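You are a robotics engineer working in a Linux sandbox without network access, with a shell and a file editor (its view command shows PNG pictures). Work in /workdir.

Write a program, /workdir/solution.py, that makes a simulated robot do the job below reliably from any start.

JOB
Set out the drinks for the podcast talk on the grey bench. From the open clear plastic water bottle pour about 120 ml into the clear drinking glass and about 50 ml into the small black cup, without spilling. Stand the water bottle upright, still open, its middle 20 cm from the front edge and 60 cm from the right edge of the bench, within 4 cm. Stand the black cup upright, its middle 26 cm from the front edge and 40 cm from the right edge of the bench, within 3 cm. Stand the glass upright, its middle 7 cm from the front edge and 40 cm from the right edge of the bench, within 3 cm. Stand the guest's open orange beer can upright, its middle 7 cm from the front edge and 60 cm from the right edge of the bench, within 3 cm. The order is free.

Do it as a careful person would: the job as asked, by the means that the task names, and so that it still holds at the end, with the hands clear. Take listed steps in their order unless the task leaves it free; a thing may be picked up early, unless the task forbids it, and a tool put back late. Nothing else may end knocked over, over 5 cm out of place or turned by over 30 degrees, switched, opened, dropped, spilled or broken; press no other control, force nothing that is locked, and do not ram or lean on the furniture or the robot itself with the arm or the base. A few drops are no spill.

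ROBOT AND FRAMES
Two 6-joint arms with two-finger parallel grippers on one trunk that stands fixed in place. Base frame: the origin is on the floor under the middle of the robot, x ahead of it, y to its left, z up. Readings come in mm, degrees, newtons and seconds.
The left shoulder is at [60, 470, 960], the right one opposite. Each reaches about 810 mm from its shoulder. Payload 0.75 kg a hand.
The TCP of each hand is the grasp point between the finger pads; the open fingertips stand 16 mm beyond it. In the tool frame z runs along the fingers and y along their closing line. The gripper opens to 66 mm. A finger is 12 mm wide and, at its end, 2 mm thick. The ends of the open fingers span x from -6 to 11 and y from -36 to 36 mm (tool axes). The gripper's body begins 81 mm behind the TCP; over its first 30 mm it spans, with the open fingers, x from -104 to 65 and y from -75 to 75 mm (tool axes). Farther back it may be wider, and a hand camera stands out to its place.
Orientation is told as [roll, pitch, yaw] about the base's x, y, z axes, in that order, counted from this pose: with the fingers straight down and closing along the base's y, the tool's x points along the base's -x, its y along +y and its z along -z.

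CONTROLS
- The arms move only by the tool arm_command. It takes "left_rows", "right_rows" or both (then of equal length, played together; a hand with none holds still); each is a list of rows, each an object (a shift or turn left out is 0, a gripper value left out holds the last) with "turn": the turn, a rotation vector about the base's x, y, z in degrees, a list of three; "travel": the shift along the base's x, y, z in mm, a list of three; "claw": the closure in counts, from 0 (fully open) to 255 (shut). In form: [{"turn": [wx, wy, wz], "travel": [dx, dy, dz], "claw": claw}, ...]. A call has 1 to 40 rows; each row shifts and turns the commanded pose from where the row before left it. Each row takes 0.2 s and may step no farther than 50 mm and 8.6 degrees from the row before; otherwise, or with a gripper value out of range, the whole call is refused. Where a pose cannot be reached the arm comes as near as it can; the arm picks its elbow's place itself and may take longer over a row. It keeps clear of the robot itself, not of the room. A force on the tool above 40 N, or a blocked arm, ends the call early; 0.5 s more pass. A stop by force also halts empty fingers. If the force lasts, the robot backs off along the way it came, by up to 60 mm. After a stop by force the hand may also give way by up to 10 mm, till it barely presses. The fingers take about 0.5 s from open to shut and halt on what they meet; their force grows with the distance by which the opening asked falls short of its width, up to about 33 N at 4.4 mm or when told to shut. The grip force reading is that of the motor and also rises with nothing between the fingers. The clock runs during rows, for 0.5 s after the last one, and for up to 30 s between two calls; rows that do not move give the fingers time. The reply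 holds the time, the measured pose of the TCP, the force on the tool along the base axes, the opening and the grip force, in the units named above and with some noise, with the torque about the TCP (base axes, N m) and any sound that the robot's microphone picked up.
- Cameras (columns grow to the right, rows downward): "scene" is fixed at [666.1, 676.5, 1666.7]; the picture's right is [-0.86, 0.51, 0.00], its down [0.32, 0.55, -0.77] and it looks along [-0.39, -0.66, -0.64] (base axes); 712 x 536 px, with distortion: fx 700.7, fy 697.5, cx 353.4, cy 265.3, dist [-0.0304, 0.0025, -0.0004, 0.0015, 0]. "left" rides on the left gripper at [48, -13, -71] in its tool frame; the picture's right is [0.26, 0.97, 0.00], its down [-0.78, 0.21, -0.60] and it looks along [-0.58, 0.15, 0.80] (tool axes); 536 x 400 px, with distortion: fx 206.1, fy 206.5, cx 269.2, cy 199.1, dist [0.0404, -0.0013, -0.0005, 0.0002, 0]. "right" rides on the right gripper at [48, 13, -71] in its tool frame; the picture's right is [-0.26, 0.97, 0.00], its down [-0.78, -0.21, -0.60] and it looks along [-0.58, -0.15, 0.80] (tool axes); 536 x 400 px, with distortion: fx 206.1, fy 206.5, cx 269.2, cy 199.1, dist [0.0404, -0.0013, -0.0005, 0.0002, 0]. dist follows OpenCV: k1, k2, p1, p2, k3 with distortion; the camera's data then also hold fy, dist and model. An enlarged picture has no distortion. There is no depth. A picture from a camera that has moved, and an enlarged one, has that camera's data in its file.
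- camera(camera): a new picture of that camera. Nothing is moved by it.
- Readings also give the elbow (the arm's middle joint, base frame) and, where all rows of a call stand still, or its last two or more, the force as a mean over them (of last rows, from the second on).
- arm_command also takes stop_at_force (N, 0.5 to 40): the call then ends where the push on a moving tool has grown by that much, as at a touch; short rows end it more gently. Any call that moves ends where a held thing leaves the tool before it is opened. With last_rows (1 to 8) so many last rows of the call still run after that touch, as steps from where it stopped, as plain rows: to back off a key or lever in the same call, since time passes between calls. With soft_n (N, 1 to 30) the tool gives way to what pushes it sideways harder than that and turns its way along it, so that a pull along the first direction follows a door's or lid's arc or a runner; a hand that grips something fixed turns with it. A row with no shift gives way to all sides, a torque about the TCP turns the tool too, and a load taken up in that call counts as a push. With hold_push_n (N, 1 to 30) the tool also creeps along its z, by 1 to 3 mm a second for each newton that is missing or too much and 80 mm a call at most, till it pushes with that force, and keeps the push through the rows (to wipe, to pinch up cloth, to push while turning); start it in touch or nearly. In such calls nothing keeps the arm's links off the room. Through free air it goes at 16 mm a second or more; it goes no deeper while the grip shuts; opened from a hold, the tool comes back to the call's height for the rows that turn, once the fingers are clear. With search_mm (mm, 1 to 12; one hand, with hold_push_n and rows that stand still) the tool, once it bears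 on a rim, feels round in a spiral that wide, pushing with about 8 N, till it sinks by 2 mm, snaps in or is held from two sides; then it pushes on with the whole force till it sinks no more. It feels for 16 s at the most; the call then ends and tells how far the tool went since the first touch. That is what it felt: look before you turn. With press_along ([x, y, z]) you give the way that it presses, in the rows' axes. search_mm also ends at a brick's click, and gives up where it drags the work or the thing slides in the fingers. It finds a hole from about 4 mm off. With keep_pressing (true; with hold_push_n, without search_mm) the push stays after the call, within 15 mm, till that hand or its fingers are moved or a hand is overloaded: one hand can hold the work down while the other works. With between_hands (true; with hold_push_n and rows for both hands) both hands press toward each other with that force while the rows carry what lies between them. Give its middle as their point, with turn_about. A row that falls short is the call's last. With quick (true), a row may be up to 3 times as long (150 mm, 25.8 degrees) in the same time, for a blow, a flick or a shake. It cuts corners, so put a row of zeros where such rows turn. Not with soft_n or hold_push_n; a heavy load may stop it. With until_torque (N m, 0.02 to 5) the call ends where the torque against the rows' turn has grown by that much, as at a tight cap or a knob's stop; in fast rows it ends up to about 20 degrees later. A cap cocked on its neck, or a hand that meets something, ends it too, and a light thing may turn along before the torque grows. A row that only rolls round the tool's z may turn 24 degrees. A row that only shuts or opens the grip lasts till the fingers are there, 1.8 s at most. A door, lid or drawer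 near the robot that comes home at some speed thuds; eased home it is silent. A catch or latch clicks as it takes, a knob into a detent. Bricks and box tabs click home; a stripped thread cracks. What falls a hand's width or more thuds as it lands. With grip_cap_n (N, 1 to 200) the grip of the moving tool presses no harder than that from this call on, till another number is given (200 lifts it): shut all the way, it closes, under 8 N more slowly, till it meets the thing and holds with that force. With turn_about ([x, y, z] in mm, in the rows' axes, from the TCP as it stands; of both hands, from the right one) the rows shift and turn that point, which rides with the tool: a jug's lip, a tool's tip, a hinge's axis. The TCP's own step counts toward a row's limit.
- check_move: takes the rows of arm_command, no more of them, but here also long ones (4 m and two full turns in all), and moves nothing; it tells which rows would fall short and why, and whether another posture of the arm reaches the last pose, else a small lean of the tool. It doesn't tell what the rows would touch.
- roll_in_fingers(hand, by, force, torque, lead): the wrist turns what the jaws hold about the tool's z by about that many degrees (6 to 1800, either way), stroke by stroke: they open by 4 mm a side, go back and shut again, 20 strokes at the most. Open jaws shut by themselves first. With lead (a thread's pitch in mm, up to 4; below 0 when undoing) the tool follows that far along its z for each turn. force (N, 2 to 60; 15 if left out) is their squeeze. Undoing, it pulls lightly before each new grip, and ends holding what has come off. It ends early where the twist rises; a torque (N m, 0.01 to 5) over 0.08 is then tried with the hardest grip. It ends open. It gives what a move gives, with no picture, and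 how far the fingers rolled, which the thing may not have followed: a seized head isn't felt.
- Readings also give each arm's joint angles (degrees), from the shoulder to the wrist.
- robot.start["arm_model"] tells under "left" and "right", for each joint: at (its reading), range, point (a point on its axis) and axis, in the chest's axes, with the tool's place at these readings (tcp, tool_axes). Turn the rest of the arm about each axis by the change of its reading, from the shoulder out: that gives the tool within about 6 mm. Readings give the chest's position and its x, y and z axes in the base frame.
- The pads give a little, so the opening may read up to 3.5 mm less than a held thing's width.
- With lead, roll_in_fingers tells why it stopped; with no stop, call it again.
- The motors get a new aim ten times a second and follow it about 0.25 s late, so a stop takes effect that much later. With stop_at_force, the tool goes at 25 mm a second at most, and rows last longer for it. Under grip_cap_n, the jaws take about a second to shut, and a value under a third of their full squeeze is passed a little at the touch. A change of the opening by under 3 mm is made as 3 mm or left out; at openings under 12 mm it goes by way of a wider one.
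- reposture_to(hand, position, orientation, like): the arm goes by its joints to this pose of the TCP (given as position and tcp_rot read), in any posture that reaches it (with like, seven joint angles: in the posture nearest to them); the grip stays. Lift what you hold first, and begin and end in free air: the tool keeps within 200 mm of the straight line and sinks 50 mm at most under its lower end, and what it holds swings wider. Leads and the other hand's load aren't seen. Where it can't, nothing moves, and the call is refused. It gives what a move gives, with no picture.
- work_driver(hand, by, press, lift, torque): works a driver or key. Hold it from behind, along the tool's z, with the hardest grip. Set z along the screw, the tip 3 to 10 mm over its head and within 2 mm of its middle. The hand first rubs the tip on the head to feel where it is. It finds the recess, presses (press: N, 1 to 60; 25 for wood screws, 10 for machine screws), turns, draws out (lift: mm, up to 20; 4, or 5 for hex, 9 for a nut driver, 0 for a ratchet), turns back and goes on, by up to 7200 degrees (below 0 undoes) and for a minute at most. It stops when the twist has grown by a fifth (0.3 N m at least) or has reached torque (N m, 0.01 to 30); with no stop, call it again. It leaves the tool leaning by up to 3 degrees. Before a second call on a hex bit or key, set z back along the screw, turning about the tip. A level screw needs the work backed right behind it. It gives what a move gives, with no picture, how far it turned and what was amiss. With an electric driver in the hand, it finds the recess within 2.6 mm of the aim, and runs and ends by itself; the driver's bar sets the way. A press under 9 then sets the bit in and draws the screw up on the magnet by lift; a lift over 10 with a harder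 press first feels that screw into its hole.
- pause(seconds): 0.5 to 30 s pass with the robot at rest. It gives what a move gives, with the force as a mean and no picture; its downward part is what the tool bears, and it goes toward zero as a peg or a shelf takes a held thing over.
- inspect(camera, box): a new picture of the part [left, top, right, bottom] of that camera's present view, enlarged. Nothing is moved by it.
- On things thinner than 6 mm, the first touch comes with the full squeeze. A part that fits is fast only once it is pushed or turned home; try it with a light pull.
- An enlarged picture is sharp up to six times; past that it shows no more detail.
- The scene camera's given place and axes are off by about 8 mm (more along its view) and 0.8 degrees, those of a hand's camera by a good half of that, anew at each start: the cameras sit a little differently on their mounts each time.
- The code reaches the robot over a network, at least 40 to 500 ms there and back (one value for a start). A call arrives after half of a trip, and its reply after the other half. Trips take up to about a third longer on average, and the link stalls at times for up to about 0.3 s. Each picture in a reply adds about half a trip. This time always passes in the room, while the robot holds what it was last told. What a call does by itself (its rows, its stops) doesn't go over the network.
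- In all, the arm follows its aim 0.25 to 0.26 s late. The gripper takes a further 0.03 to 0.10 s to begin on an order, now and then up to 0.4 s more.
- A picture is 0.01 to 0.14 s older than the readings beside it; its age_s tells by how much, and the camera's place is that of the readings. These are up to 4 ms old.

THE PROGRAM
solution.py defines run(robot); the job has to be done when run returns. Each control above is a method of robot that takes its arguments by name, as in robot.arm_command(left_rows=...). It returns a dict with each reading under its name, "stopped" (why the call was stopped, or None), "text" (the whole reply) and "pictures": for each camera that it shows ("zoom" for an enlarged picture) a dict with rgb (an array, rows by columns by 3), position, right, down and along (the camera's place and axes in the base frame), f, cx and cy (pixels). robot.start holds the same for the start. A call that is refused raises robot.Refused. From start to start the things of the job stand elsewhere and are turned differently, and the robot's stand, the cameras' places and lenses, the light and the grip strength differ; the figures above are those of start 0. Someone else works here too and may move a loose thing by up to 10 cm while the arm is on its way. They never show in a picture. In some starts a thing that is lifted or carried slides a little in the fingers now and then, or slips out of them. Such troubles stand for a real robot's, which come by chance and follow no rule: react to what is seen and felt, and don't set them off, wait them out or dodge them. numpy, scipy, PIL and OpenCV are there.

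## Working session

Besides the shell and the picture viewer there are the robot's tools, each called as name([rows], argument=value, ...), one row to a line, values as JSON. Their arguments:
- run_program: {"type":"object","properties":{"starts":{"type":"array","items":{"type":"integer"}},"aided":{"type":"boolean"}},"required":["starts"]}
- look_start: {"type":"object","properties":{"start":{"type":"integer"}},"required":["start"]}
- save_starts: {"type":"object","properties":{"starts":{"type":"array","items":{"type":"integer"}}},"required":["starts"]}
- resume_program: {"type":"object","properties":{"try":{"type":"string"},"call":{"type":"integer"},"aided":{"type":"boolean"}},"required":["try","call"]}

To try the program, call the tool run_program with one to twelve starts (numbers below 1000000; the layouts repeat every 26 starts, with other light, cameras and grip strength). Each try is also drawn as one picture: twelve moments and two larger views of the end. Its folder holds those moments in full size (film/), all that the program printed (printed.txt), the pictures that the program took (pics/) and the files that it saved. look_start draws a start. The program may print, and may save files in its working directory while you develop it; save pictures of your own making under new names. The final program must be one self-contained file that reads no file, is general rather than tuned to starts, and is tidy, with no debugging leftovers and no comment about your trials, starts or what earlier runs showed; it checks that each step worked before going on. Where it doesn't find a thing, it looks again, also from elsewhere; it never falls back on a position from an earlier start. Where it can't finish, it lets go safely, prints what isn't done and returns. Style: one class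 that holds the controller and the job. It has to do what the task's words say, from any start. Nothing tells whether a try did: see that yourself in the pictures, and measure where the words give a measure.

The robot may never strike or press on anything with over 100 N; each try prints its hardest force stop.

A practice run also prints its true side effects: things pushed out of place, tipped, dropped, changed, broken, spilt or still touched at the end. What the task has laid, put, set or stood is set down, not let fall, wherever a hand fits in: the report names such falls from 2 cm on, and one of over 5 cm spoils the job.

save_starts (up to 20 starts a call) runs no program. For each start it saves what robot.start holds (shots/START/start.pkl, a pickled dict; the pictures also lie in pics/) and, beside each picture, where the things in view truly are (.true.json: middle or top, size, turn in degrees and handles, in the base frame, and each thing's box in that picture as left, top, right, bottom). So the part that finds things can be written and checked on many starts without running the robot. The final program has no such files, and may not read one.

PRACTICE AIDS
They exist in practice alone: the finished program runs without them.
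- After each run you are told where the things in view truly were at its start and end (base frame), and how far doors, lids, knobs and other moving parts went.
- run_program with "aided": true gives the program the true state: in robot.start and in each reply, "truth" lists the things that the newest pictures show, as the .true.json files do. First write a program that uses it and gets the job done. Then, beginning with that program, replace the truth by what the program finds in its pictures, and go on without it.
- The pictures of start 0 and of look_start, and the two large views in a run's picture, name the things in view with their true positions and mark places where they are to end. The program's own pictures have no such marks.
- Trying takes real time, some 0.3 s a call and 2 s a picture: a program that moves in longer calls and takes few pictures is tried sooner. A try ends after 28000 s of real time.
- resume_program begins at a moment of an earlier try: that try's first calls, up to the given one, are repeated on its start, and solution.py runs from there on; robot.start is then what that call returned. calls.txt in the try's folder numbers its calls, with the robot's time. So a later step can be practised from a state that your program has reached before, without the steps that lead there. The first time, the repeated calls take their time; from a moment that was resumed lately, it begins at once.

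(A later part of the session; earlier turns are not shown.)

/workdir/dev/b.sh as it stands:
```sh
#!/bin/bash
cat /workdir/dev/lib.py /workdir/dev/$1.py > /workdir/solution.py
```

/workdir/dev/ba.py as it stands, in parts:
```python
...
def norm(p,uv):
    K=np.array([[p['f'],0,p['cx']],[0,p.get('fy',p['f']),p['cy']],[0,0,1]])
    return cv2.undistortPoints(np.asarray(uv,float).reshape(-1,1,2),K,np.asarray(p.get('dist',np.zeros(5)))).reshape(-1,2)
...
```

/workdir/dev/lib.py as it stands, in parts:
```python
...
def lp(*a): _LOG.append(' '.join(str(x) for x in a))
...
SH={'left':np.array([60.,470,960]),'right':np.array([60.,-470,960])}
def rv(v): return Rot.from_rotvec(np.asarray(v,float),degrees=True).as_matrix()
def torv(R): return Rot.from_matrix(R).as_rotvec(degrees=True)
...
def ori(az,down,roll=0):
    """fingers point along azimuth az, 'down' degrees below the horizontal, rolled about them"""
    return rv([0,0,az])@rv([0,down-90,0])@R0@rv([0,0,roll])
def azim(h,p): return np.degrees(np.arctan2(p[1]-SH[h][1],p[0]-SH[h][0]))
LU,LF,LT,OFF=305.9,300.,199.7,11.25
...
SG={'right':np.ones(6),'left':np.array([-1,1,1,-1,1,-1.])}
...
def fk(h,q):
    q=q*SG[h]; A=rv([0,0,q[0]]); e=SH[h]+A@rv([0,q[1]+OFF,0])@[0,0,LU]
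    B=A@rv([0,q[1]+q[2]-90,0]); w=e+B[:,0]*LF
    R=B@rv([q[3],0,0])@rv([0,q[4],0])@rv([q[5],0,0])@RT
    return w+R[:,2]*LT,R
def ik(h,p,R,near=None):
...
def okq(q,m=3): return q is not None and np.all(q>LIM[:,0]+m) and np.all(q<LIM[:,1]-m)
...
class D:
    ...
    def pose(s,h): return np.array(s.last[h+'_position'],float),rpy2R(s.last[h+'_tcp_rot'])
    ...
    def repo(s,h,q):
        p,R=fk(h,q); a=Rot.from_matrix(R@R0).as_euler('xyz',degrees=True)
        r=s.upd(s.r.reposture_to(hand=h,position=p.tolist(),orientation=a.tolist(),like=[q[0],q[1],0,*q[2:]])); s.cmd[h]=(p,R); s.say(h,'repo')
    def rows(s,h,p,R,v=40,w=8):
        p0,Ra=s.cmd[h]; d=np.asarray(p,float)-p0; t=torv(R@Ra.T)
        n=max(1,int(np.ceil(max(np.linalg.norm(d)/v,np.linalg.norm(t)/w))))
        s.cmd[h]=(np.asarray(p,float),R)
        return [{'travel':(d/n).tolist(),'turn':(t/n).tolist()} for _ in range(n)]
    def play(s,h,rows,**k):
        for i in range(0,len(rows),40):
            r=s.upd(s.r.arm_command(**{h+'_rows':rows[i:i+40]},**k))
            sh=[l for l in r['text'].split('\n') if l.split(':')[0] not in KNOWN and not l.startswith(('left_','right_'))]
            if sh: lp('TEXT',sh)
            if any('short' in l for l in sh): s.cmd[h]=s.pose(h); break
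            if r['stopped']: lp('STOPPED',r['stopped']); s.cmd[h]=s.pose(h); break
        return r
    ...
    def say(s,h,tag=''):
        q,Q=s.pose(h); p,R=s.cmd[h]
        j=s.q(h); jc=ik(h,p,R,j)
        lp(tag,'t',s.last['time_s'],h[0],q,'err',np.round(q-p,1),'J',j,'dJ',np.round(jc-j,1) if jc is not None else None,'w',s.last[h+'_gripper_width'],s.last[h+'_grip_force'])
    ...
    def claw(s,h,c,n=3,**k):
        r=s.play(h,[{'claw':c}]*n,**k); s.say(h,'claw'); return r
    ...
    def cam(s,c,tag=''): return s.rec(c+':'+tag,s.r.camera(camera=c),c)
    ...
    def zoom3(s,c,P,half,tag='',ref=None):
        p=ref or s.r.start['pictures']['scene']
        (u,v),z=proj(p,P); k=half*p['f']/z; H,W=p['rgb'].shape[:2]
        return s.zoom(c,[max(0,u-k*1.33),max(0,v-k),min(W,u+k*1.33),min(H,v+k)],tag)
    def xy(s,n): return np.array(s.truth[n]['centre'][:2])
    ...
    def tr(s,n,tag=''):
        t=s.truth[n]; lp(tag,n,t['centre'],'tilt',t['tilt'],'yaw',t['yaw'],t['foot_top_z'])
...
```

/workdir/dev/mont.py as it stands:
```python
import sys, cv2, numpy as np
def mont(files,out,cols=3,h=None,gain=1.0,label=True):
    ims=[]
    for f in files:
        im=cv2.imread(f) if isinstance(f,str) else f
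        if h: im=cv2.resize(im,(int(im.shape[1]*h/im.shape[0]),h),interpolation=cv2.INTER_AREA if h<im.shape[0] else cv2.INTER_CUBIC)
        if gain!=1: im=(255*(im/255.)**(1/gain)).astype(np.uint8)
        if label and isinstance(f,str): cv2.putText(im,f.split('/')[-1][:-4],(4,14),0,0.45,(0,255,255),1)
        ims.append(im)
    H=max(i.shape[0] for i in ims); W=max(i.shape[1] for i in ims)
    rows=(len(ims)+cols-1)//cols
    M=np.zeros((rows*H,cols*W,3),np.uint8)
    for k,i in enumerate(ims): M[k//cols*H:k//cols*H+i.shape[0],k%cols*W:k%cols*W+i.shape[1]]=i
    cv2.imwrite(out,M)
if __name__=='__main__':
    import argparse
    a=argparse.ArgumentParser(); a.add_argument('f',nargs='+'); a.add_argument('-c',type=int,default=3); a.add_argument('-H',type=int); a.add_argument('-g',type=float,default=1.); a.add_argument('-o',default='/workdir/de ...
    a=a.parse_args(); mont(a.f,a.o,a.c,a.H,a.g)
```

```bash
cd /workdir
cat >> dev/lib.py <<'E'

def pts(h,q):
    q=q*SG[h]; A=rv([0,0,q[0]]); e=SH[h]+A@rv([0,q[1]+OFF,0])@[0,0,LU]
    B=A@rv([0,q[1]+q[2]-90,0]); return e,e+B[:,0]*LF
def jac(h,q):
    p,R=fk(h,q); return np.array([(fk(h,q+np.eye(6)[j]*.01)[0]-p)/np.radians(.01) for j in range(6)]).T
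class M(D):
    """joint-lag compensating mover"""
    def __init__(s,robot):
        super().__init__(robot); s.load={h:0. for h in SH}; s.data=[]; s.dir={h:np.zeros(6) for h in SH}; s.qc={}
        s.fix={h:np.zeros((2,6)) for h in SH}
    def sync(s,h,q): s.repo(h,np.array(q,float)); s.qc[h]=np.array(q,float)
    def lag(s,h,q,dr):
        Jz=jac(h,q)[2]/1000; L=s.load[h]
        up=np.array([.2,-.75-2.8*abs(Jz[1]),-.5-1.1*abs(Jz[2]),.4,-.3,.3]); dn=np.array([-.2,0,.1,-.2,.2,-.2])
        lo=np.minimum(up,dn); hi=np.maximum(up,dn)
        t=L*Jz*np.array([0,.3,.3,1.5,1.5,1.5])
        lo=lo+np.where(t<0,1.4,.6)*t+s.fix[h][0]; hi=hi+np.where(t>0,1.4,.6)*t+s.fix[h][1]
        return lo,hi
    def path(s,h,poses,**k):
        q=s.q(h); q0=q.copy(); lagc=s.qc[h]-q; rows=[]; dr=np.zeros(6); ref=q.copy()
        for p,R in poses:
            qn=ik(h,p,R,q)
            if not okq(qn,1): lp('UNREACH',p,qn); s.save(); raise RuntimeError('unreach')
            mv=np.abs(qn-ref)>.08; lo,hi=s.lag(h,qn,dr)
            dr=np.where(mv,np.sign(qn-ref),dr); ref=np.where(mv,qn,ref)
            lagc=np.where(dr>0,hi,np.where(dr<0,lo,lagc)); q=qn
            rows+=s.rows(h,*fk(h,qn+lagc),v=49,w=8.5)
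        s.qc[h]=q+lagc; r=s.play(h,rows,**k)
        m=s.q(h); moved=(np.abs(m-q0)>.15)&(dr!=0)
        s.data.append(dict(h=h,q=m,c=s.qc[h].copy(),dr=dr,q0=q0,load=s.load[h],des=q))
        for j in range(6):
            if dr[j]!=0: s.fix[h][int(dr[j]>0),j]+=np.clip(q[j]-m[j],-1,1)*.6
        s.say(h,'path miss %s %s'%(np.round(s.pose(h)[0]-p,1),np.round(torv(s.pose(h)[1]@R.T),1)))
        return r
    def mv(s,h,p,R,v=30,w=6,tol=None,about=None,**k):
        for it in range(5):
            p0,Ra=s.pose(h); t=torv(R@Ra.T); a=np.zeros(3) if about is None else np.asarray(about,float)
            A=p0+Ra@a; B=p+R@a
            n=max(1,int(np.ceil(max(np.linalg.norm(p-p0)/v,np.linalg.norm(t)/w))))
            P=[]
            for f in np.arange(1,n+1)/n:
                Q=rv(t*f)@Ra; P.append((A+(B-A)*f-Q@a,Q))
            r=s.path(h,P,**k)
            if tol is None or np.linalg.norm(s.pose(h)[0]-p)<tol: break
        return r
    def save(s): super().save(); pickle.dump(s.data,open('data.pkl','wb'))
CAM={h:np.array([48,13*(1 if h=='right' else -1),-71.]) for h in SH}
def camaxes(h):
    y=1 if h=='right' else -1
    M=np.array([[-.2588*y,.9659,0],[-.7799,-.209*y,-.59],[-.57,-.1527*y,.8074]]).T; u,_,v=np.linalg.svd(M); return u@v
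def look(h,C,T,roll=0,off=0):
    """tool pose that puts the hand camera at C with T 'off' degrees above the picture's middle"""
    d=np.asarray(T,float)-C; az=np.degrees(np.arctan2(d[1],d[0])); dn=np.degrees(np.arctan2(-d[2],np.hypot(d[0],d[1])))
    R=ori(az,dn+35.2-off); a=camaxes(h); v=R@(a[:,2]*np.cos(np.radians(off))-a[:,1]*np.sin(np.radians(off)))
    R=Rot.align_vectors([d],[v])[0].as_matrix()@R; R=rv(d/np.linalg.norm(d)*roll)@R
    return np.asarray(C,float)-R@CAM[h],R
E
cat > dev/e5.py <<'E'
def run(robot):
    d=M(robot); h='right'; B='water bottle'
    b=d.xy(B); az=azim(h,b)-25; u=np.array([np.cos(np.radians(az)),np.sin(np.radians(az)),0])
    R=ori(az,10); P=np.r_[b,915]; G=np.r_[d.xy('glass'),915]
    d.sync(h,ik(h,P-u*150+[0,0,250],ori(az,25),np.array([0,0,0,-60,30,60])))
    d.mv(h,P-u*100+[0,0,170],R,tol=3)
    d.mv(h,P+[0,0,170],R,v=15,tol=1.5)
    d.mv(h,P+[0,0,90],R,v=6); d.tr(B)
    d.claw(h,255,5); d.cam(h); d.tr(B); d.load[h]=3.5
    p0,Ra=d.pose(h)
    d.mv(h,p0+[0,0,40],R,v=8,tol=3); d.cam(h); d.tr(B)
    d.sync('left',ik('left',*look('left',np.array([420,150,1250.]),G,off=10)))
    d.mv('left',*look('left',np.array([470,-20,1250.]),G,off=10)); d.cam('left')
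    d.cam('scene')
    d.save()
E
dev/b.sh e5; python3 - <<'E'
import sys; sys.path.insert(0,'/workdir/dev')
from lib import *
print(camaxes('right').T)
G=np.array([598,-145,915.])
for C in ([420,150,1250.],[470,-20,1250.],[470,0,1200.]):
    print(ik('left',*look('left',np.array(C),G,off=10)))
E
```

```text
[[-0.2588148   0.96592696 -0.00001963]
 [-0.77986876 -0.20897352 -0.59002948]
 [-0.56992949 -0.15269305  0.8073817 ]]
None
None
None
```

```bash
cd /workdir; python3 - <<'E'
import sys; sys.path.insert(0,'/workdir/dev')
from lib import *
G=np.array([598,-145,960.])
for C in ([400,100,1200.],[440,20,1200.],[440,0,1150.],[470,-30,1180]):
  for ro in (0,160):
    print(C,ro,ik('left',*look('left',np.array(C),G,off=25 if ro==0 else 5,roll=ro)))
E
```

```text
[400, 100, 1200.0] 0 [44.64746922 24.71659512 41.75297699  7.44542941 72.1916167  -7.61459055]
[400, 100, 1200.0] 160 [ 55.21614799   5.7045098   98.63006583 -99.80631699  20.73782032 -64.74080659]
[440, 20, 1200.0] 0 None
[440, 20, 1200.0] 160 [  57.97081297   23.31137423   69.34416278  -58.47926109   32.59468428 -107.68330301]
[440, 0, 1150.0] 0 None
[440, 0, 1150.0] 160 [ 59.97294046  29.91890926  70.22277009 -79.8898879   33.71236949 -82.92805734]
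[470, -30, 1180] 0 None
[470, -30, 1180] 160 [  58.92644523   40.90116911   40.97648877  -45.81593975   46.82010999 -122.51609152]
```

```bash
cd /workdir; python3 - <<'E'
s=open('dev/e5.py').read()
i=s.index("    d.sync('left'")
s=s[:i]+'''    d.sync('left',ik('left',*look('left',np.array([400,150,1250.]),G+[0,0,45],off=5,roll=160)))
    d.mv('left',*look('left',np.array([440,0,1200.]),G+[0,0,45],off=5,roll=160)) if 0 else None
    d.cam('left')
    # mouth in tool frame
    m=Ra.T@(P+[0,0,213]-p0)
    q=d.pose(h)[0]
    d.mv(h,q+[-60,-170,0]+[-60,0,0]*0 if 0 else q,R)
    d.cam('scene')
    d.save()
'''
open('dev/e5.py','w').write(s)
E
python3 - <<'E'
import sys; sys.path.insert(0,'/workdir/dev')
from lib import *
G=np.array([598,-145,915.])
for az in (0,10,20):
  for t in (0,45,90):
    u=np.array([np.cos(np.radians(az)),np.sin(np.radians(az)),0]); R=rv(u*t)@ori(az,10); m=ori(az,10).T@np.array([0,0,123.])
    p=G+[0,0,120]-R@m
    print(az,t,np.round(p),np.round(ik('right',p,R,np.array([0,0,0,-60,0,60])),0), np.round(R@m))
E
```

```text
0 0 [ 598. -145.  912.] [  44.   42.   89. -116.   49.  137.] [ -0.   0. 123.]
0 45 [598. -58. 948.] [  49.   46.   74. -112.   45.  172.] [ -0. -87.  87.]
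0 90 [ 598.  -22. 1035.] [ 50.  44.  65.  69. -44.  28.] [  -0. -123.    0.]
10 0 [ 598. -145.  912.] [  40.   39.   95. -133.   43.  148.] [ -0.  -0. 123.]
10 45 [583. -59. 948.] [ 47.  41.  85.  50. -39.   6.] [ 15. -86.  87.]
10 90 [ 577.  -24. 1035.] [ 49.  37.  78.  52. -38.  44.] [  21. -121.    0.]
20 0 [ 598. -145.  912.] [ 36.  37.  99.  26. -39. -18.] [  0.   0. 123.]
20 45 [568. -63. 948.] [ 44.  37.  93.  29. -36.  24.] [ 30. -82.  87.]
20 90 [ 556.  -29. 1035.] [ 47.  32.  88.  31. -34.  63.] [  42. -116.   -0.]
```

```bash
cd /workdir; cat > dev/e5.py <<'E'
def run(robot):
    d=M(robot); h='right'; B='water bottle'
    try: body(d,h,B)
    finally: d.save()
def body(d,h,B):
    b=d.xy(B); az=azim(h,b)-25; u=np.array([np.cos(np.radians(az)),np.sin(np.radians(az)),0])
    R=ori(az,10); P=np.r_[b,915]; G=np.r_[d.xy('glass'),915]
    d.sync(h,ik(h,P-u*150+[0,0,250],ori(az,25),np.array([0,0,0,-60,30,60])))
    d.mv(h,P-u*100+[0,0,170],R,tol=3)
    d.mv(h,P+[0,0,170],R,v=15,tol=1.5)
    d.mv(h,P+[0,0,90],R,v=6); d.tr(B)
    d.claw(h,255,5); d.cam(h); d.tr(B); d.load[h]=3.5
    p0,Ra=d.pose(h)
    d.mv(h,p0+[0,0,40],R,v=8,tol=3); d.cam(h); d.tr(B)
    d.sync('left',ik('left',*look('left',np.array([400,150,1250.]),G+[0,0,45],off=5,roll=160)))
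    pl=d.cam('left')
    side=np.cross(u,[0,0,1.]); m=R.T@(np.array([0,0,1128-p0[2]])+side*12)
    def at(t,hh):
        Q=rv(u*t)@R; return G+[0,0,92+hh]-side*10-Q@m,Q
    p,Q=at(60,50); d.mv(h,np.r_[p[:2],p0[2]+40],R,v=15); d.mv(h,p,Q,v=15,w=4,tol=4)
    for t in [64,68,72,74,76,78,80,82,84,86,70]:
        d.mv(h,*at(t,np.interp(t,[60,80],[50,30])),about=m,w=1.5 if t!=70 else 6)
        d.cam(h,str(t)); d.zoom3('scene',G+[0,40,80],110,str(t)); d.zoom3('left',G+[0,0,60],90,str(t),ref=pl); d.tr(B,t)
'''
E
sed -i '$d' dev/e5.py; dev/b.sh e5
```

```text
(no output)
```

run_program(starts=[10], aided=true)

```text
start 10: the program crashed; ended at 22 s after 15 calls; force stops 0; side effects: water bottle is still touched; picture: runs/009_start10/film.png
truly, at the start (base frame, mm): water bottle middle [552.0, 12.0, 1021.0], turned 144.0 degrees; glass middle [598.0, -145.0, 961.0], turned 144.0 degrees; mixing cup middle [410.0, -163.0, 940.0], turned -173.0 degrees; open beer can middle [364.0, 99.0, 972.0], turned 64.0 degrees; face towel middle [521.0, -426.0, 918.0], its own corners [[366.0, -267.0, 918.0], [363.0, -570.0, 921.0], [667.0, -578.0, 918.0], [669.0, -276.0, 918.0]], 100% lying open; green spray bottle trigger middle [678.0, 524.0, 1105.0], turned to -0.0 degrees (shut 0.0, open 20.0); green spray bottle middle [647.0, 513.0, 1032.0], turned -160.0 degrees; hair dryer middle [667.0, 318.0, 942.0], turned -90.0 degrees
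truly, at the end (base frame, mm): water bottle middle [558.0, -30.0, 1065.0], turned 145.0 degrees; glass middle [598.0, -145.0, 961.0], turned 144.0 degrees; mixing cup middle [410.0, -163.0, 940.0], turned -173.0 degrees; open beer can middle [364.0, 99.0, 972.0], turned 64.0 degrees; UV steriliser door middle [741.0, 15.0, 1046.0], turned to -0.0 degrees (shut 0.0, open 88.0); lid middle [550.0, 130.0, 921.0], turned -90.0 degrees; UV steriliser power key middle [748.0, -105.0, 943.0], slid to -0.0 (shut 0.0, open 2.0); UV steriliser middle [860.0, 15.0, 1015.0], turned -90.0 degrees; hair dryer switch middle [662.0, 278.0, 968.0], slid to 0.0 (shut 0.0, open 12.0); hair dryer middle [667.0, 318.0, 942.0], turned -90.0 degrees; stock cabinet top drawer middle [541.0, -295.0, 765.0], slid to 0.0 (shut 0.0, open 430.0); towel warmer door middle [742.0, -395.0, 1062.0], turned to -0.0 degrees (shut 0.0, open 88.0); face towel middle [521.0, -426.0, 918.0], its own corners [[366.0, -267.0, 918.0], [363.0, -570.0, 921.0], [667.0, -578.0, 918.0], [669.0, -276.0, 918.0]], 100% lying open
truly, parts that move: green spray bottle trigger turns from 0 (shut) to 20 (open) degrees: -0 at the start, -0 to -0 on the way, -0 at the end; UV steriliser door turns from 0 (shut) to 88 (open) degrees: -0 at the start, -0 to -0 on the way, -0 at the end; UV steriliser power key slides from 0 (shut) to 2 (open) mm: -0 at the start, -0 to -0 on the way, -0 at the end; hair dryer switch slides from 0 (shut) to 12 (open) mm: 0 at the start, 0 to 0 on the way, 0 at the end; stock cabinet top drawer slides from 0 (shut) to 430 (open) mm: 0 at the start, 0 to 0 on the way, 0 at the end; towel warmer door turns from 0 (shut) to 88 (open) degrees: -0 at the start, -0 to -0 on the way, -0 at the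 end
Traceback (most recent call last):
  File "solution.py", line 164, in run
    try: body(d,h,B)
         ~~~~^^^^^^^
  File "solution.py", line 181, in body
    p,Q=at(60,50); d.mv(h,np.r_[p[:2],p0[2]+40],R,v=15); d.mv(h,p,Q,v=15,w=4,tol=4)
                                                         ~~~~^^^^^^^^^^^^^^^^^^^^^^
  File "solution.py", line 148, in mv
    r=s.path(h,P,**k)
  File "solution.py", line 128, in path
    if not okq(qn,1): lp('UNREACH',p,qn); s.save(); raise RuntimeError('unreach')
                                                    ^^^^^^^^^^^^^^^^^^^^^^^^^^^^^
RuntimeError: unreach
```

```bash
cd /workdir; sed 's/ err \[[^]]*\]//' $(ls -d runs/* | tail -1)/log.txt | cut -c1-190
```

```text
repo t 2.1 r [ 410.5  -40.4 1155.1] J [ 64.1  10.6  79.3 -55.   51.   65.4] dJ [ 0.1 -0.1 -0.8 -0.8 -0.5  0.5] w 66.0 0.0
path miss [ 0.5 -0.4 -3.4] [ 0.3  0.7 -0.3] t 3.4 r [ 458.2  -21.6 1081.6] J [ 61.   19.7  90.5 -97.   41.2 109.1] dJ [-0.2 -0.2  0.2 -1.  -0.2  0.4] w 66.0 0.1
path miss [ 1.3 -0.8 -1.7] [-0.3 -0.1  0. ] t 4.3 r [ 459.   -22.  1083.3] J [ 60.9  19.6  90.7 -98.1  41.2 109.1] dJ [-0.  -2.5  0.  -0.4  0.3  0.4] w 66.0 0.1
path miss [ 0.2 -1.3 -3.2] [ 0.1  0.5 -0.2] t 6.4 r [ 552.2   10.7 1081.8] J [ 53.6  35.2  65.  -86.5  33.8  93. ] dJ [-0.1 -0.1 -1.4  0.2 -0.3 -0.5] w 66.0 0.0
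path miss [0.9 0.4 0. ] [-0.2 -0.2  0.2] t 7.4 r [ 552.9   12.4 1085. ] J [ 53.6  35.4  64.4 -86.6  33.5  92.2] dJ [-0.1 -0.3 -1.  -0.6 -0.1  0.2] w 66.0 0.0
path miss [-1.4  1.2  0.6] [-0.  -0.   0.2] t 10.9 r [ 550.6   13.2 1005.6] J [  53.8   40.    71.7 -104.1   34.8  113.7] dJ [-0.2 -0.1  0.2 -0.8  0.4  0.7] w 66.0 0.0
 water bottle [552.0, 12.0, 1021.0] tilt 0 yaw 144.0 [915.0, 1128.0]
claw t 12.8 r [ 550.6   13.5 1003.2] J [  53.9   40.2   71.8 -104.3   35.   113.9] dJ [-0.3 -0.3  0.1 -0.6  0.2  0.5] w 59.8 28.6
 water bottle [552.0, 10.0, 1022.0] tilt 0 yaw 144.0 [915.0, 1129.0]
path miss [ 2.1 -1.5  4.8] [ 0.7 -0.3 -0.1] t 15.0 r [ 552.7   12.  1048. ] J [ 53.6  37.2  68.6 -96.4  34.  104.7] dJ [-0.  -3.5 -1.4  0.1 -0.  -0.4] w 59.8 28.5
path miss [ 0.2 -1.  -3.8] [ 0.1  0.2 -0.2] t 16.1 r [ 550.8   12.5 1039.4] J [ 53.8  37.5  69.3 -96.5  34.3 105. ] dJ [ 0.3 -0.6 -0.6  0.3  0.5 -0.9] w 59.8 28.6
path miss [-1.3  1.3  0. ] [ 0.1  0.1 -0.1] t 17.1 r [ 549.3   14.8 1043.2] J [ 54.1  37.5  68.7 -95.7  34.3 103.9] dJ [ 0.  -3.7 -1.4 -0.4 -0.2 -0.2] w 59.8 28.7
 water bottle [551.0, 12.0, 1064.0] tilt 1 yaw 145.0 [957.0, 1171.0]
repo t 20.2 l [ 435.1   96.5 1189.5] J [  48.3   -4.2  100.1  -54.4   11.2 -113.3] dJ [ 0.2 -0.2  0.3 -1.9 -0.5  1.5] w 66.0 0.0
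path miss [0.5 1.5 3.1] [ 0.2 -0.7  0.4] t 21.7 r [ 557.3  -26.5 1046.3] J [  50.4   31.7   78.8 -106.3   31.6  114.3] dJ [-0.1 -3.6 -0.1 -0.2  0.  -0.2] w 59.8 28.4
UNREACH [ 556.92972553  -27.51298195 1017.90095958] [  48.09068249   32.42945282   84.98791383 -129.95566743   29.01793696  178.33297522]
```

```bash
cd /workdir; sed -i 's/np.array(\[0,0,0,-60,30,60\])/np.array([0,0,0,100,-30,-100])/' dev/e5.py; dev/b.sh e5
```

```text
(no output)
```

run_program(starts=[10], aided=true)

```text
start 10: the program ran to its end; ended at 49 s after 59 calls; force stops 0; side effects: water bottle tipped; water bottle is still touched; water bottle does not stay where it was left; picture: runs/010_start10/film.png
truly, at the start (base frame, mm): water bottle middle [552.0, 12.0, 1021.0], turned 144.0 degrees; glass middle [598.0, -145.0, 961.0], turned 144.0 degrees; mixing cup middle [410.0, -163.0, 940.0], turned -173.0 degrees; open beer can middle [364.0, 99.0, 972.0], turned 64.0 degrees; face towel middle [521.0, -426.0, 918.0], its own corners [[366.0, -267.0, 918.0], [363.0, -570.0, 921.0], [667.0, -578.0, 918.0], [669.0, -276.0, 918.0]], 100% lying open; green spray bottle trigger middle [678.0, 524.0, 1105.0], turned to -0.0 degrees (shut 0.0, open 20.0); green spray bottle middle [647.0, 513.0, 1032.0], turned -160.0 degrees; hair dryer middle [667.0, 318.0, 942.0], turned -90.0 degrees
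truly, at the end (base frame, mm): water bottle middle [565.0, -54.0, 1024.0], turned -179.0 degrees; glass middle [598.0, -145.0, 961.0], turned 145.0 degrees; mixing cup middle [410.0, -163.0, 940.0], turned -173.0 degrees; open beer can middle [364.0, 99.0, 972.0], turned 64.0 degrees; lid middle [550.0, 130.0, 921.0], turned -90.0 degrees; UV steriliser door middle [741.0, 15.0, 1046.0], turned to -0.0 degrees (shut 0.0, open 88.0); UV steriliser power key middle [748.0, -105.0, 943.0], slid to -0.0 (shut 0.0, open 2.0); UV steriliser middle [860.0, 15.0, 1015.0], turned -90.0 degrees; hair dryer switch middle [662.0, 278.0, 968.0], slid to 0.0 (shut 0.0, open 12.0); hair dryer middle [667.0, 318.0, 942.0], turned -90.0 degrees; stock cabinet top drawer middle [541.0, -295.0, 765.0], slid to 0.0 (shut 0.0, open 430.0); face towel middle [521.0, -426.0, 918.0], its own corners [[366.0, -267.0, 918.0], [363.0, -570.0, 921.0], [667.0, -578.0, 918.0], [669.0, -276.0, 918.0]], 100% lying open; towel warmer door middle [742.0, -395.0, 1062.0], turned to -0.0 degrees (shut 0.0, open 88.0)
truly, parts that move: green spray bottle trigger turns from 0 (shut) to 20 (open) degrees: -0 at the start, -0 to -0 on the way, -0 at the end; UV steriliser door turns from 0 (shut) to 88 (open) degrees: -0 at the start, -0 to -0 on the way, -0 at the end; UV steriliser power key slides from 0 (shut) to 2 (open) mm: -0 at the start, -0 to -0 on the way, -0 at the end; hair dryer switch slides from 0 (shut) to 12 (open) mm: 0 at the start, 0 to 0 on the way, 0 at the end; stock cabinet top drawer slides from 0 (shut) to 430 (open) mm: 0 at the start, 0 to 0 on the way, 0 at the end; towel warmer door turns from 0 (shut) to 88 (open) degrees: -0 at the start, -0 to -0 on the way, -0 at the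 end
```

```bash
cd /workdir; R=$(ls -d runs/* | tail -1); sed 's/ err \[[^]]*\]//; s/ w .*//' $R/log.txt | tail -n +12 | cut -c1-190;  python3 dev/mont.py $(ls $R/pics/*zoom.png | sed -n '1~2p') -c 4 -g 1.2 -H 330
```

```text
 water bottle [555.0, -1.0, 1063.0] tilt 8 yaw 144.0 [952.0, 1174.0]
repo t 20.8 l [ 434.7   96.9 1189. ] J [  48.3   -4.3  100.4  -55.7   11.1 -111.9] dJ [ 0.2 -0.1 -0.  -0.6 -0.4  0.1]
path miss [ 1.2 -0.3  0.3] [-0.2 -0.5  0. ] t 22.4 r [ 558.2  -29.1 1044.5] J [ 50.3  31.6  79.1  74.3 -31.7 -66.4] dJ [-0.1 -3.8  0.2 -0.5 -0.   0.1]
path miss [ 0.7 -1.2  0.1] [-0.1 -0.4 -0.5] t 26.5 r [ 557.7  -30.  1005.6] J [ 47.2  33.8  87.2  38.9 -32.1  27.3] dJ [-0.1 -0.7  0.2 -0.7 -0.9  0.7]
path miss [0.3 0.6 4.1] [-0.1 -0.4  0. ] t 27.8 r [ 556.2  -25.1 1013.6] J [ 47.5  33.4  86.6  38.3 -31.5  31.4] dJ [ 0.1 -3.5 -0.9 -0.7 -0.5  1.1]
64 water bottle [566.0, -55.0, 1023.0] tilt 72 yaw 174.0 [947.0, 1099.0]
path miss [-0.   0.3  2.1] [ 0.5 -0.2  0. ] t 29.9 r [ 555.   -22.8 1015.8] J [ 47.6  33.6  86.4  37.5 -32.1  36.8] dJ [ 0.1 -0.7 -0.9 -0.3 -0.9  0.2]
68 water bottle [565.0, -54.0, 1023.0] tilt 76 yaw 179.0 [954.0, 1091.0]
path miss [-0.1 -0.9  1.5] [ 0.3 -0.2 -0.1] t 32.0 r [ 554.2  -21.9 1019.7] J [ 47.8  33.3  86.3  37.2 -32.3  40.6] dJ [ 0.1 -3.4 -1.1  0.  -0.6  0.1]
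72 water bottle [564.0, -53.0, 1026.0] tilt 80 yaw -176.0 [964.0, 1088.0]
path miss [-0.2 -0.7 -0.7] [ 0.2  0.2 -0.1] t 34.0 r [ 553.8  -20.9 1019.7] J [ 47.8  33.4  86.2  37.3 -32.3  42.6] dJ [ 0.2 -0.7 -1.2 -0.  -0.3  0. ]
74 water bottle [564.0, -52.0, 1024.0] tilt 82 yaw -174.0 [966.0, 1083.0]
path miss [-0.4  0.4 -2.5] [-0.3  0.2  0.2] t 35.8 r [ 553.4  -19.1 1020.2] J [ 47.9  33.5  86.   36.8 -32.   44.5] dJ [ 0.1 -0.8 -1.2 -0.2 -0.6  0.1]
76 water bottle [564.0, -50.0, 1025.0] tilt 84 yaw -172.0 [969.0, 1081.0]
path miss [ 0.6 -0.4  1.9] [ 0.2 -0.3 -0.3] t 37.8 r [ 554.2  -19.4 1026.9] J [ 47.9  33.3  85.6  37.1 -32.6  46.2] dJ [ 0.1 -3.6 -0.9 -0.5 -0.8  0.5]
78 water bottle [564.0, -51.0, 1032.0] tilt 86 yaw -169.0 [980.0, 1084.0]
path miss [-0.7 -0.2 -0.7] [0.1 0.1 0. ] t 39.7 r [ 552.8  -18.8 1026.6] J [ 47.9  33.1  86.   36.4 -32.5  48.9] dJ [ 0.2 -3.5 -0.  -0.1 -0.4  0.2]
80 water bottle [563.0, -50.0, 1030.0] tilt 88 yaw -166.0 [982.0, 1078.0]
path miss [0.  0.9 2.1] [-0.1 -0.4 -0.1] t 41.6 r [ 553.4  -17.5 1033.8] J [ 48.   32.9  85.4  36.7 -32.5  50. ] dJ [ 0.1 -3.5 -0.8 -0.6 -0.3  0.8]
82 water bottle [564.0, -49.0, 1037.0] tilt 90 yaw -164.0 [992.0, 1082.0]
path miss [-0.7  0.5  4.3] [0.9 0.2 0.1] t 43.7 r [ 552.6  -17.8 1040.3] J [ 48.   32.3  85.3  36.9 -32.1  52.8] dJ [ 0.  -3.2 -0.6 -0.5 -0.5  0.2]
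84 water bottle [563.0, -49.0, 1042.0] tilt 93 yaw -159.0 [993.0, 1092.0]
path miss [-0.4  0.2  3.2] [ 0.2 -0.2 -0.1] t 45.5 r [ 553.   -18.1 1043.5] J [ 48.   32.1  85.2  36.8 -32.4  53.8] dJ [-0.1 -3.1 -0.5 -0.6 -0.7  0.7]
86 water bottle [563.0, -50.0, 1045.0] tilt 94 yaw -158.0 [993.0, 1097.0]
path miss [ 0.5 -0.6  2.5] [ 0.2 -0.4  0. ] t 47.7 r [ 555.1  -22.6 1018.4] J [ 47.6  33.3  86.5  37.  -32.2  38.7] dJ [ 0.  -0.4 -0.1  0.2 -0.2 -0.5]
70 water bottle [565.0, -54.0, 1024.0] tilt 78 yaw -179.0 [958.0, 1090.0]
```

View /workdir/dev/m.png

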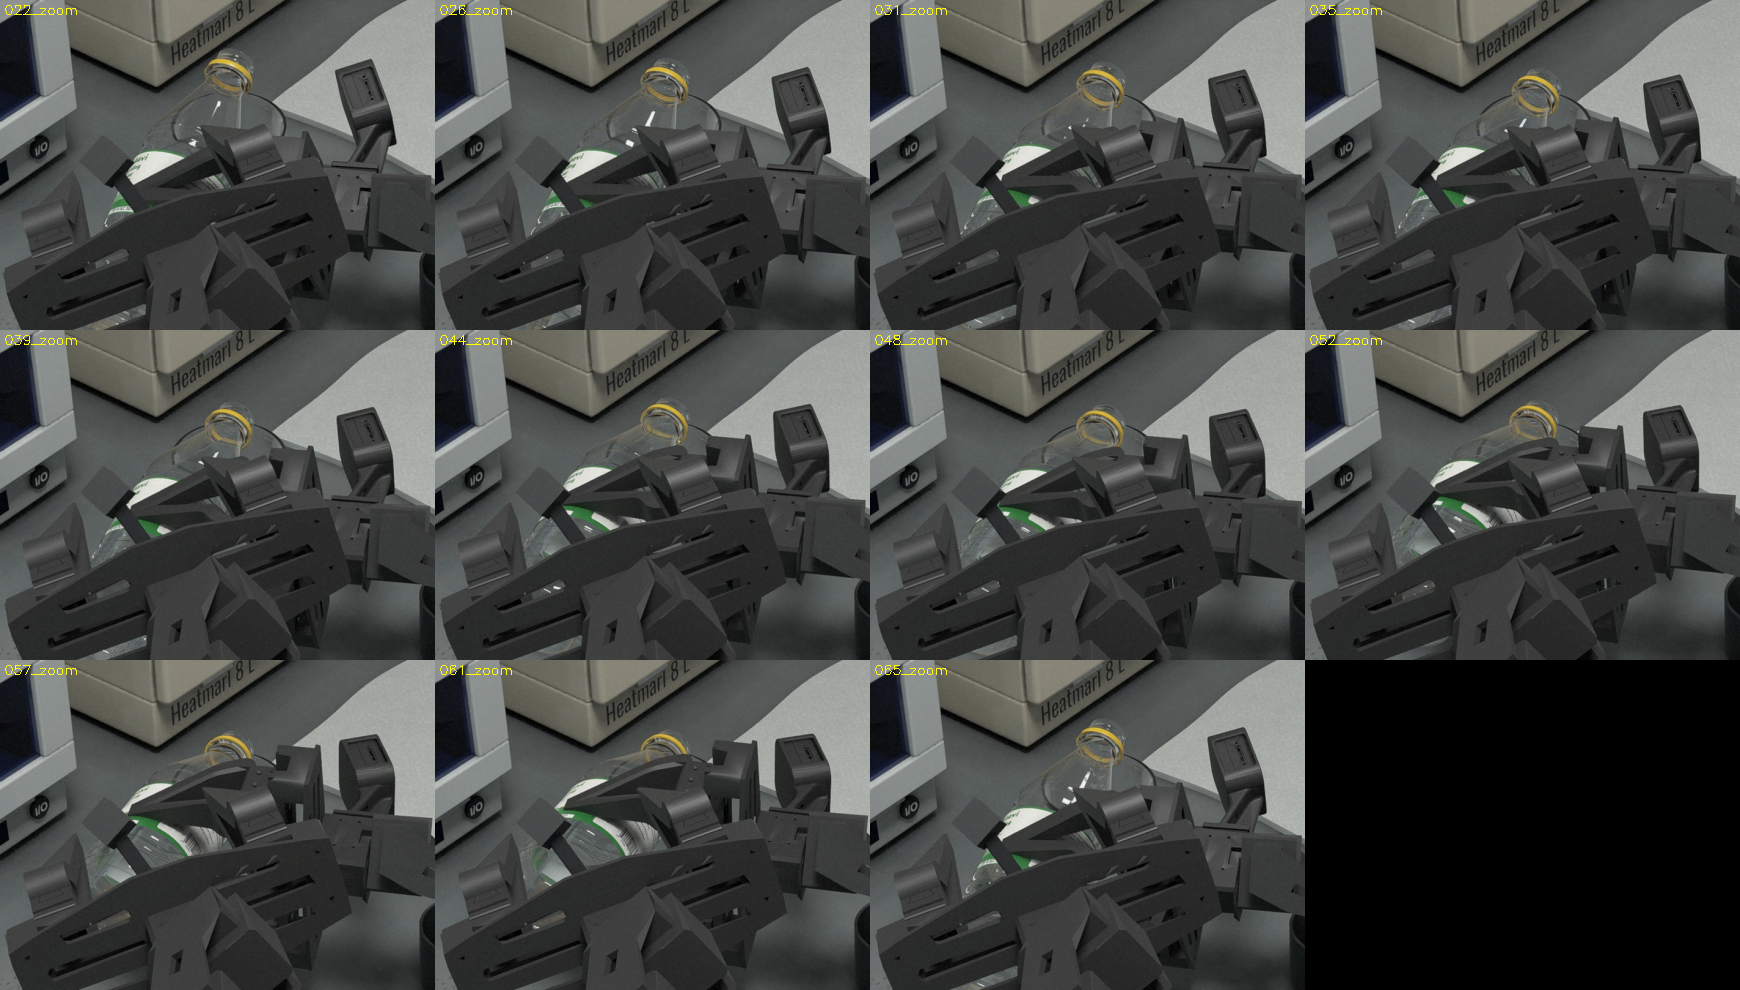

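```bash
cd /workdir; R=$(ls -d runs/* | tail -1); sed 's/ err \[[^]]*\]//; s/ w .*//' $R/log.txt | head -12 | cut -c1-190;  python3 dev/mont.py $(ls $R/pics/*zoom.png | sed -n '2p;6p;10p;14p;18p;22p') $(ls $R/pics/*right.png | sed -n '4p;8p;12p') -c 3 -g 1.2 -H 400
```

```text
repo t 4.0 r [ 411.4  -38.9 1156.5] J [  64.1   10.7   79.6  123.9  -50.2 -113.5] dJ [ 0.1 -0.2 -1.1  0.3 -0.3 -0.6]
path miss [ 0.6 -0.5 -2.8] [ 0.2  1.  -0.3] t 5.2 r [ 458.3  -21.7 1082.2] J [ 60.9  19.7  90.3  83.6 -41.1 -71.5] dJ [-0.1 -0.2  0.4 -1.6 -0.   1. ]
path miss [-0.3  0.3 -2.6] [ 0.2  0.4 -0. ] t 7.4 r [ 551.7   12.3 1082.4] J [ 53.7  35.2  64.8  93.6 -33.7 -87.1] dJ [-0.2 -0.1 -1.2  0.1  0.  -0.4]
path miss [ 0.1  0.8 -1.3] [-0.3 -0.1  0.2] t 8.2 r [ 552.1   12.8 1083.7] J [ 53.7  35.4  64.6  93.1 -33.7 -87.4] dJ [-0.2 -0.3 -1.1 -0.6  0.  -0.2]
path miss [ 0.   0.6 -1.1] [ 0.9  0.6 -0.2] t 9.2 r [ 552.    12.6 1083.9] J [ 53.7  35.3  64.4  94.  -33.7 -86.8] dJ [-0.2 -2.8 -0.8 -0.4  0.   0.2]
path miss [-0.4  1.3  2. ] [ 0.5 -0.3  0.1] t 12.7 r [ 551.6   13.3 1007. ] J [ 53.8  40.1  71.5  75.4 -35.  -65.5] dJ [-0.4 -0.2  0.5 -0.4 -0.2 -0. ]
 water bottle [556.0, 1.0, 1023.0] tilt 6 yaw 144.0 [913.0, 1134.0]
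claw t 14.6 r [ 551.7   13.5 1004.2] J [ 53.8  40.3  71.6  75.2 -35.1 -65.6] dJ [-0.4 -0.4  0.4 -0.2 -0.1  0.1]
 water bottle [556.0, -2.0, 1023.0] tilt 7 yaw 143.0 [912.0, 1135.0]
path miss [ 3.7 -1.7  6.1] [ 0.2 -0.8 -0.4] t 16.8 r [ 555.4   11.8 1050.3] J [ 53.5  37.6  67.6  84.  -34.2 -76.5] dJ [-0.1 -3.8 -0.8 -0.4  0.1  0.2]
path miss [-0.8  0.8  0.9] [-0.  -0.   0.2] t 17.7 r [ 550.9   14.3 1045.1] J [ 53.9  37.4  68.6  84.3 -33.9 -76.4] dJ [ 0.1 -3.7  0.1 -0.7 -0.1  0.4]
 water bottle [555.0, -1.0, 1063.0] tilt 8 yaw 144.0 [952.0, 1174.0]
```

View /workdir/dev/m.png

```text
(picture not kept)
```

```bash
cd /workdir
R=runs/010_start10; python3 dev/mont.py $(ls $R/pics/*right.png | sed -n '4p;6p;7p;9p;10p;11p;12p;13p;14p') -c 3 -g 1.2 -H 400
```

```text
(no output)
```

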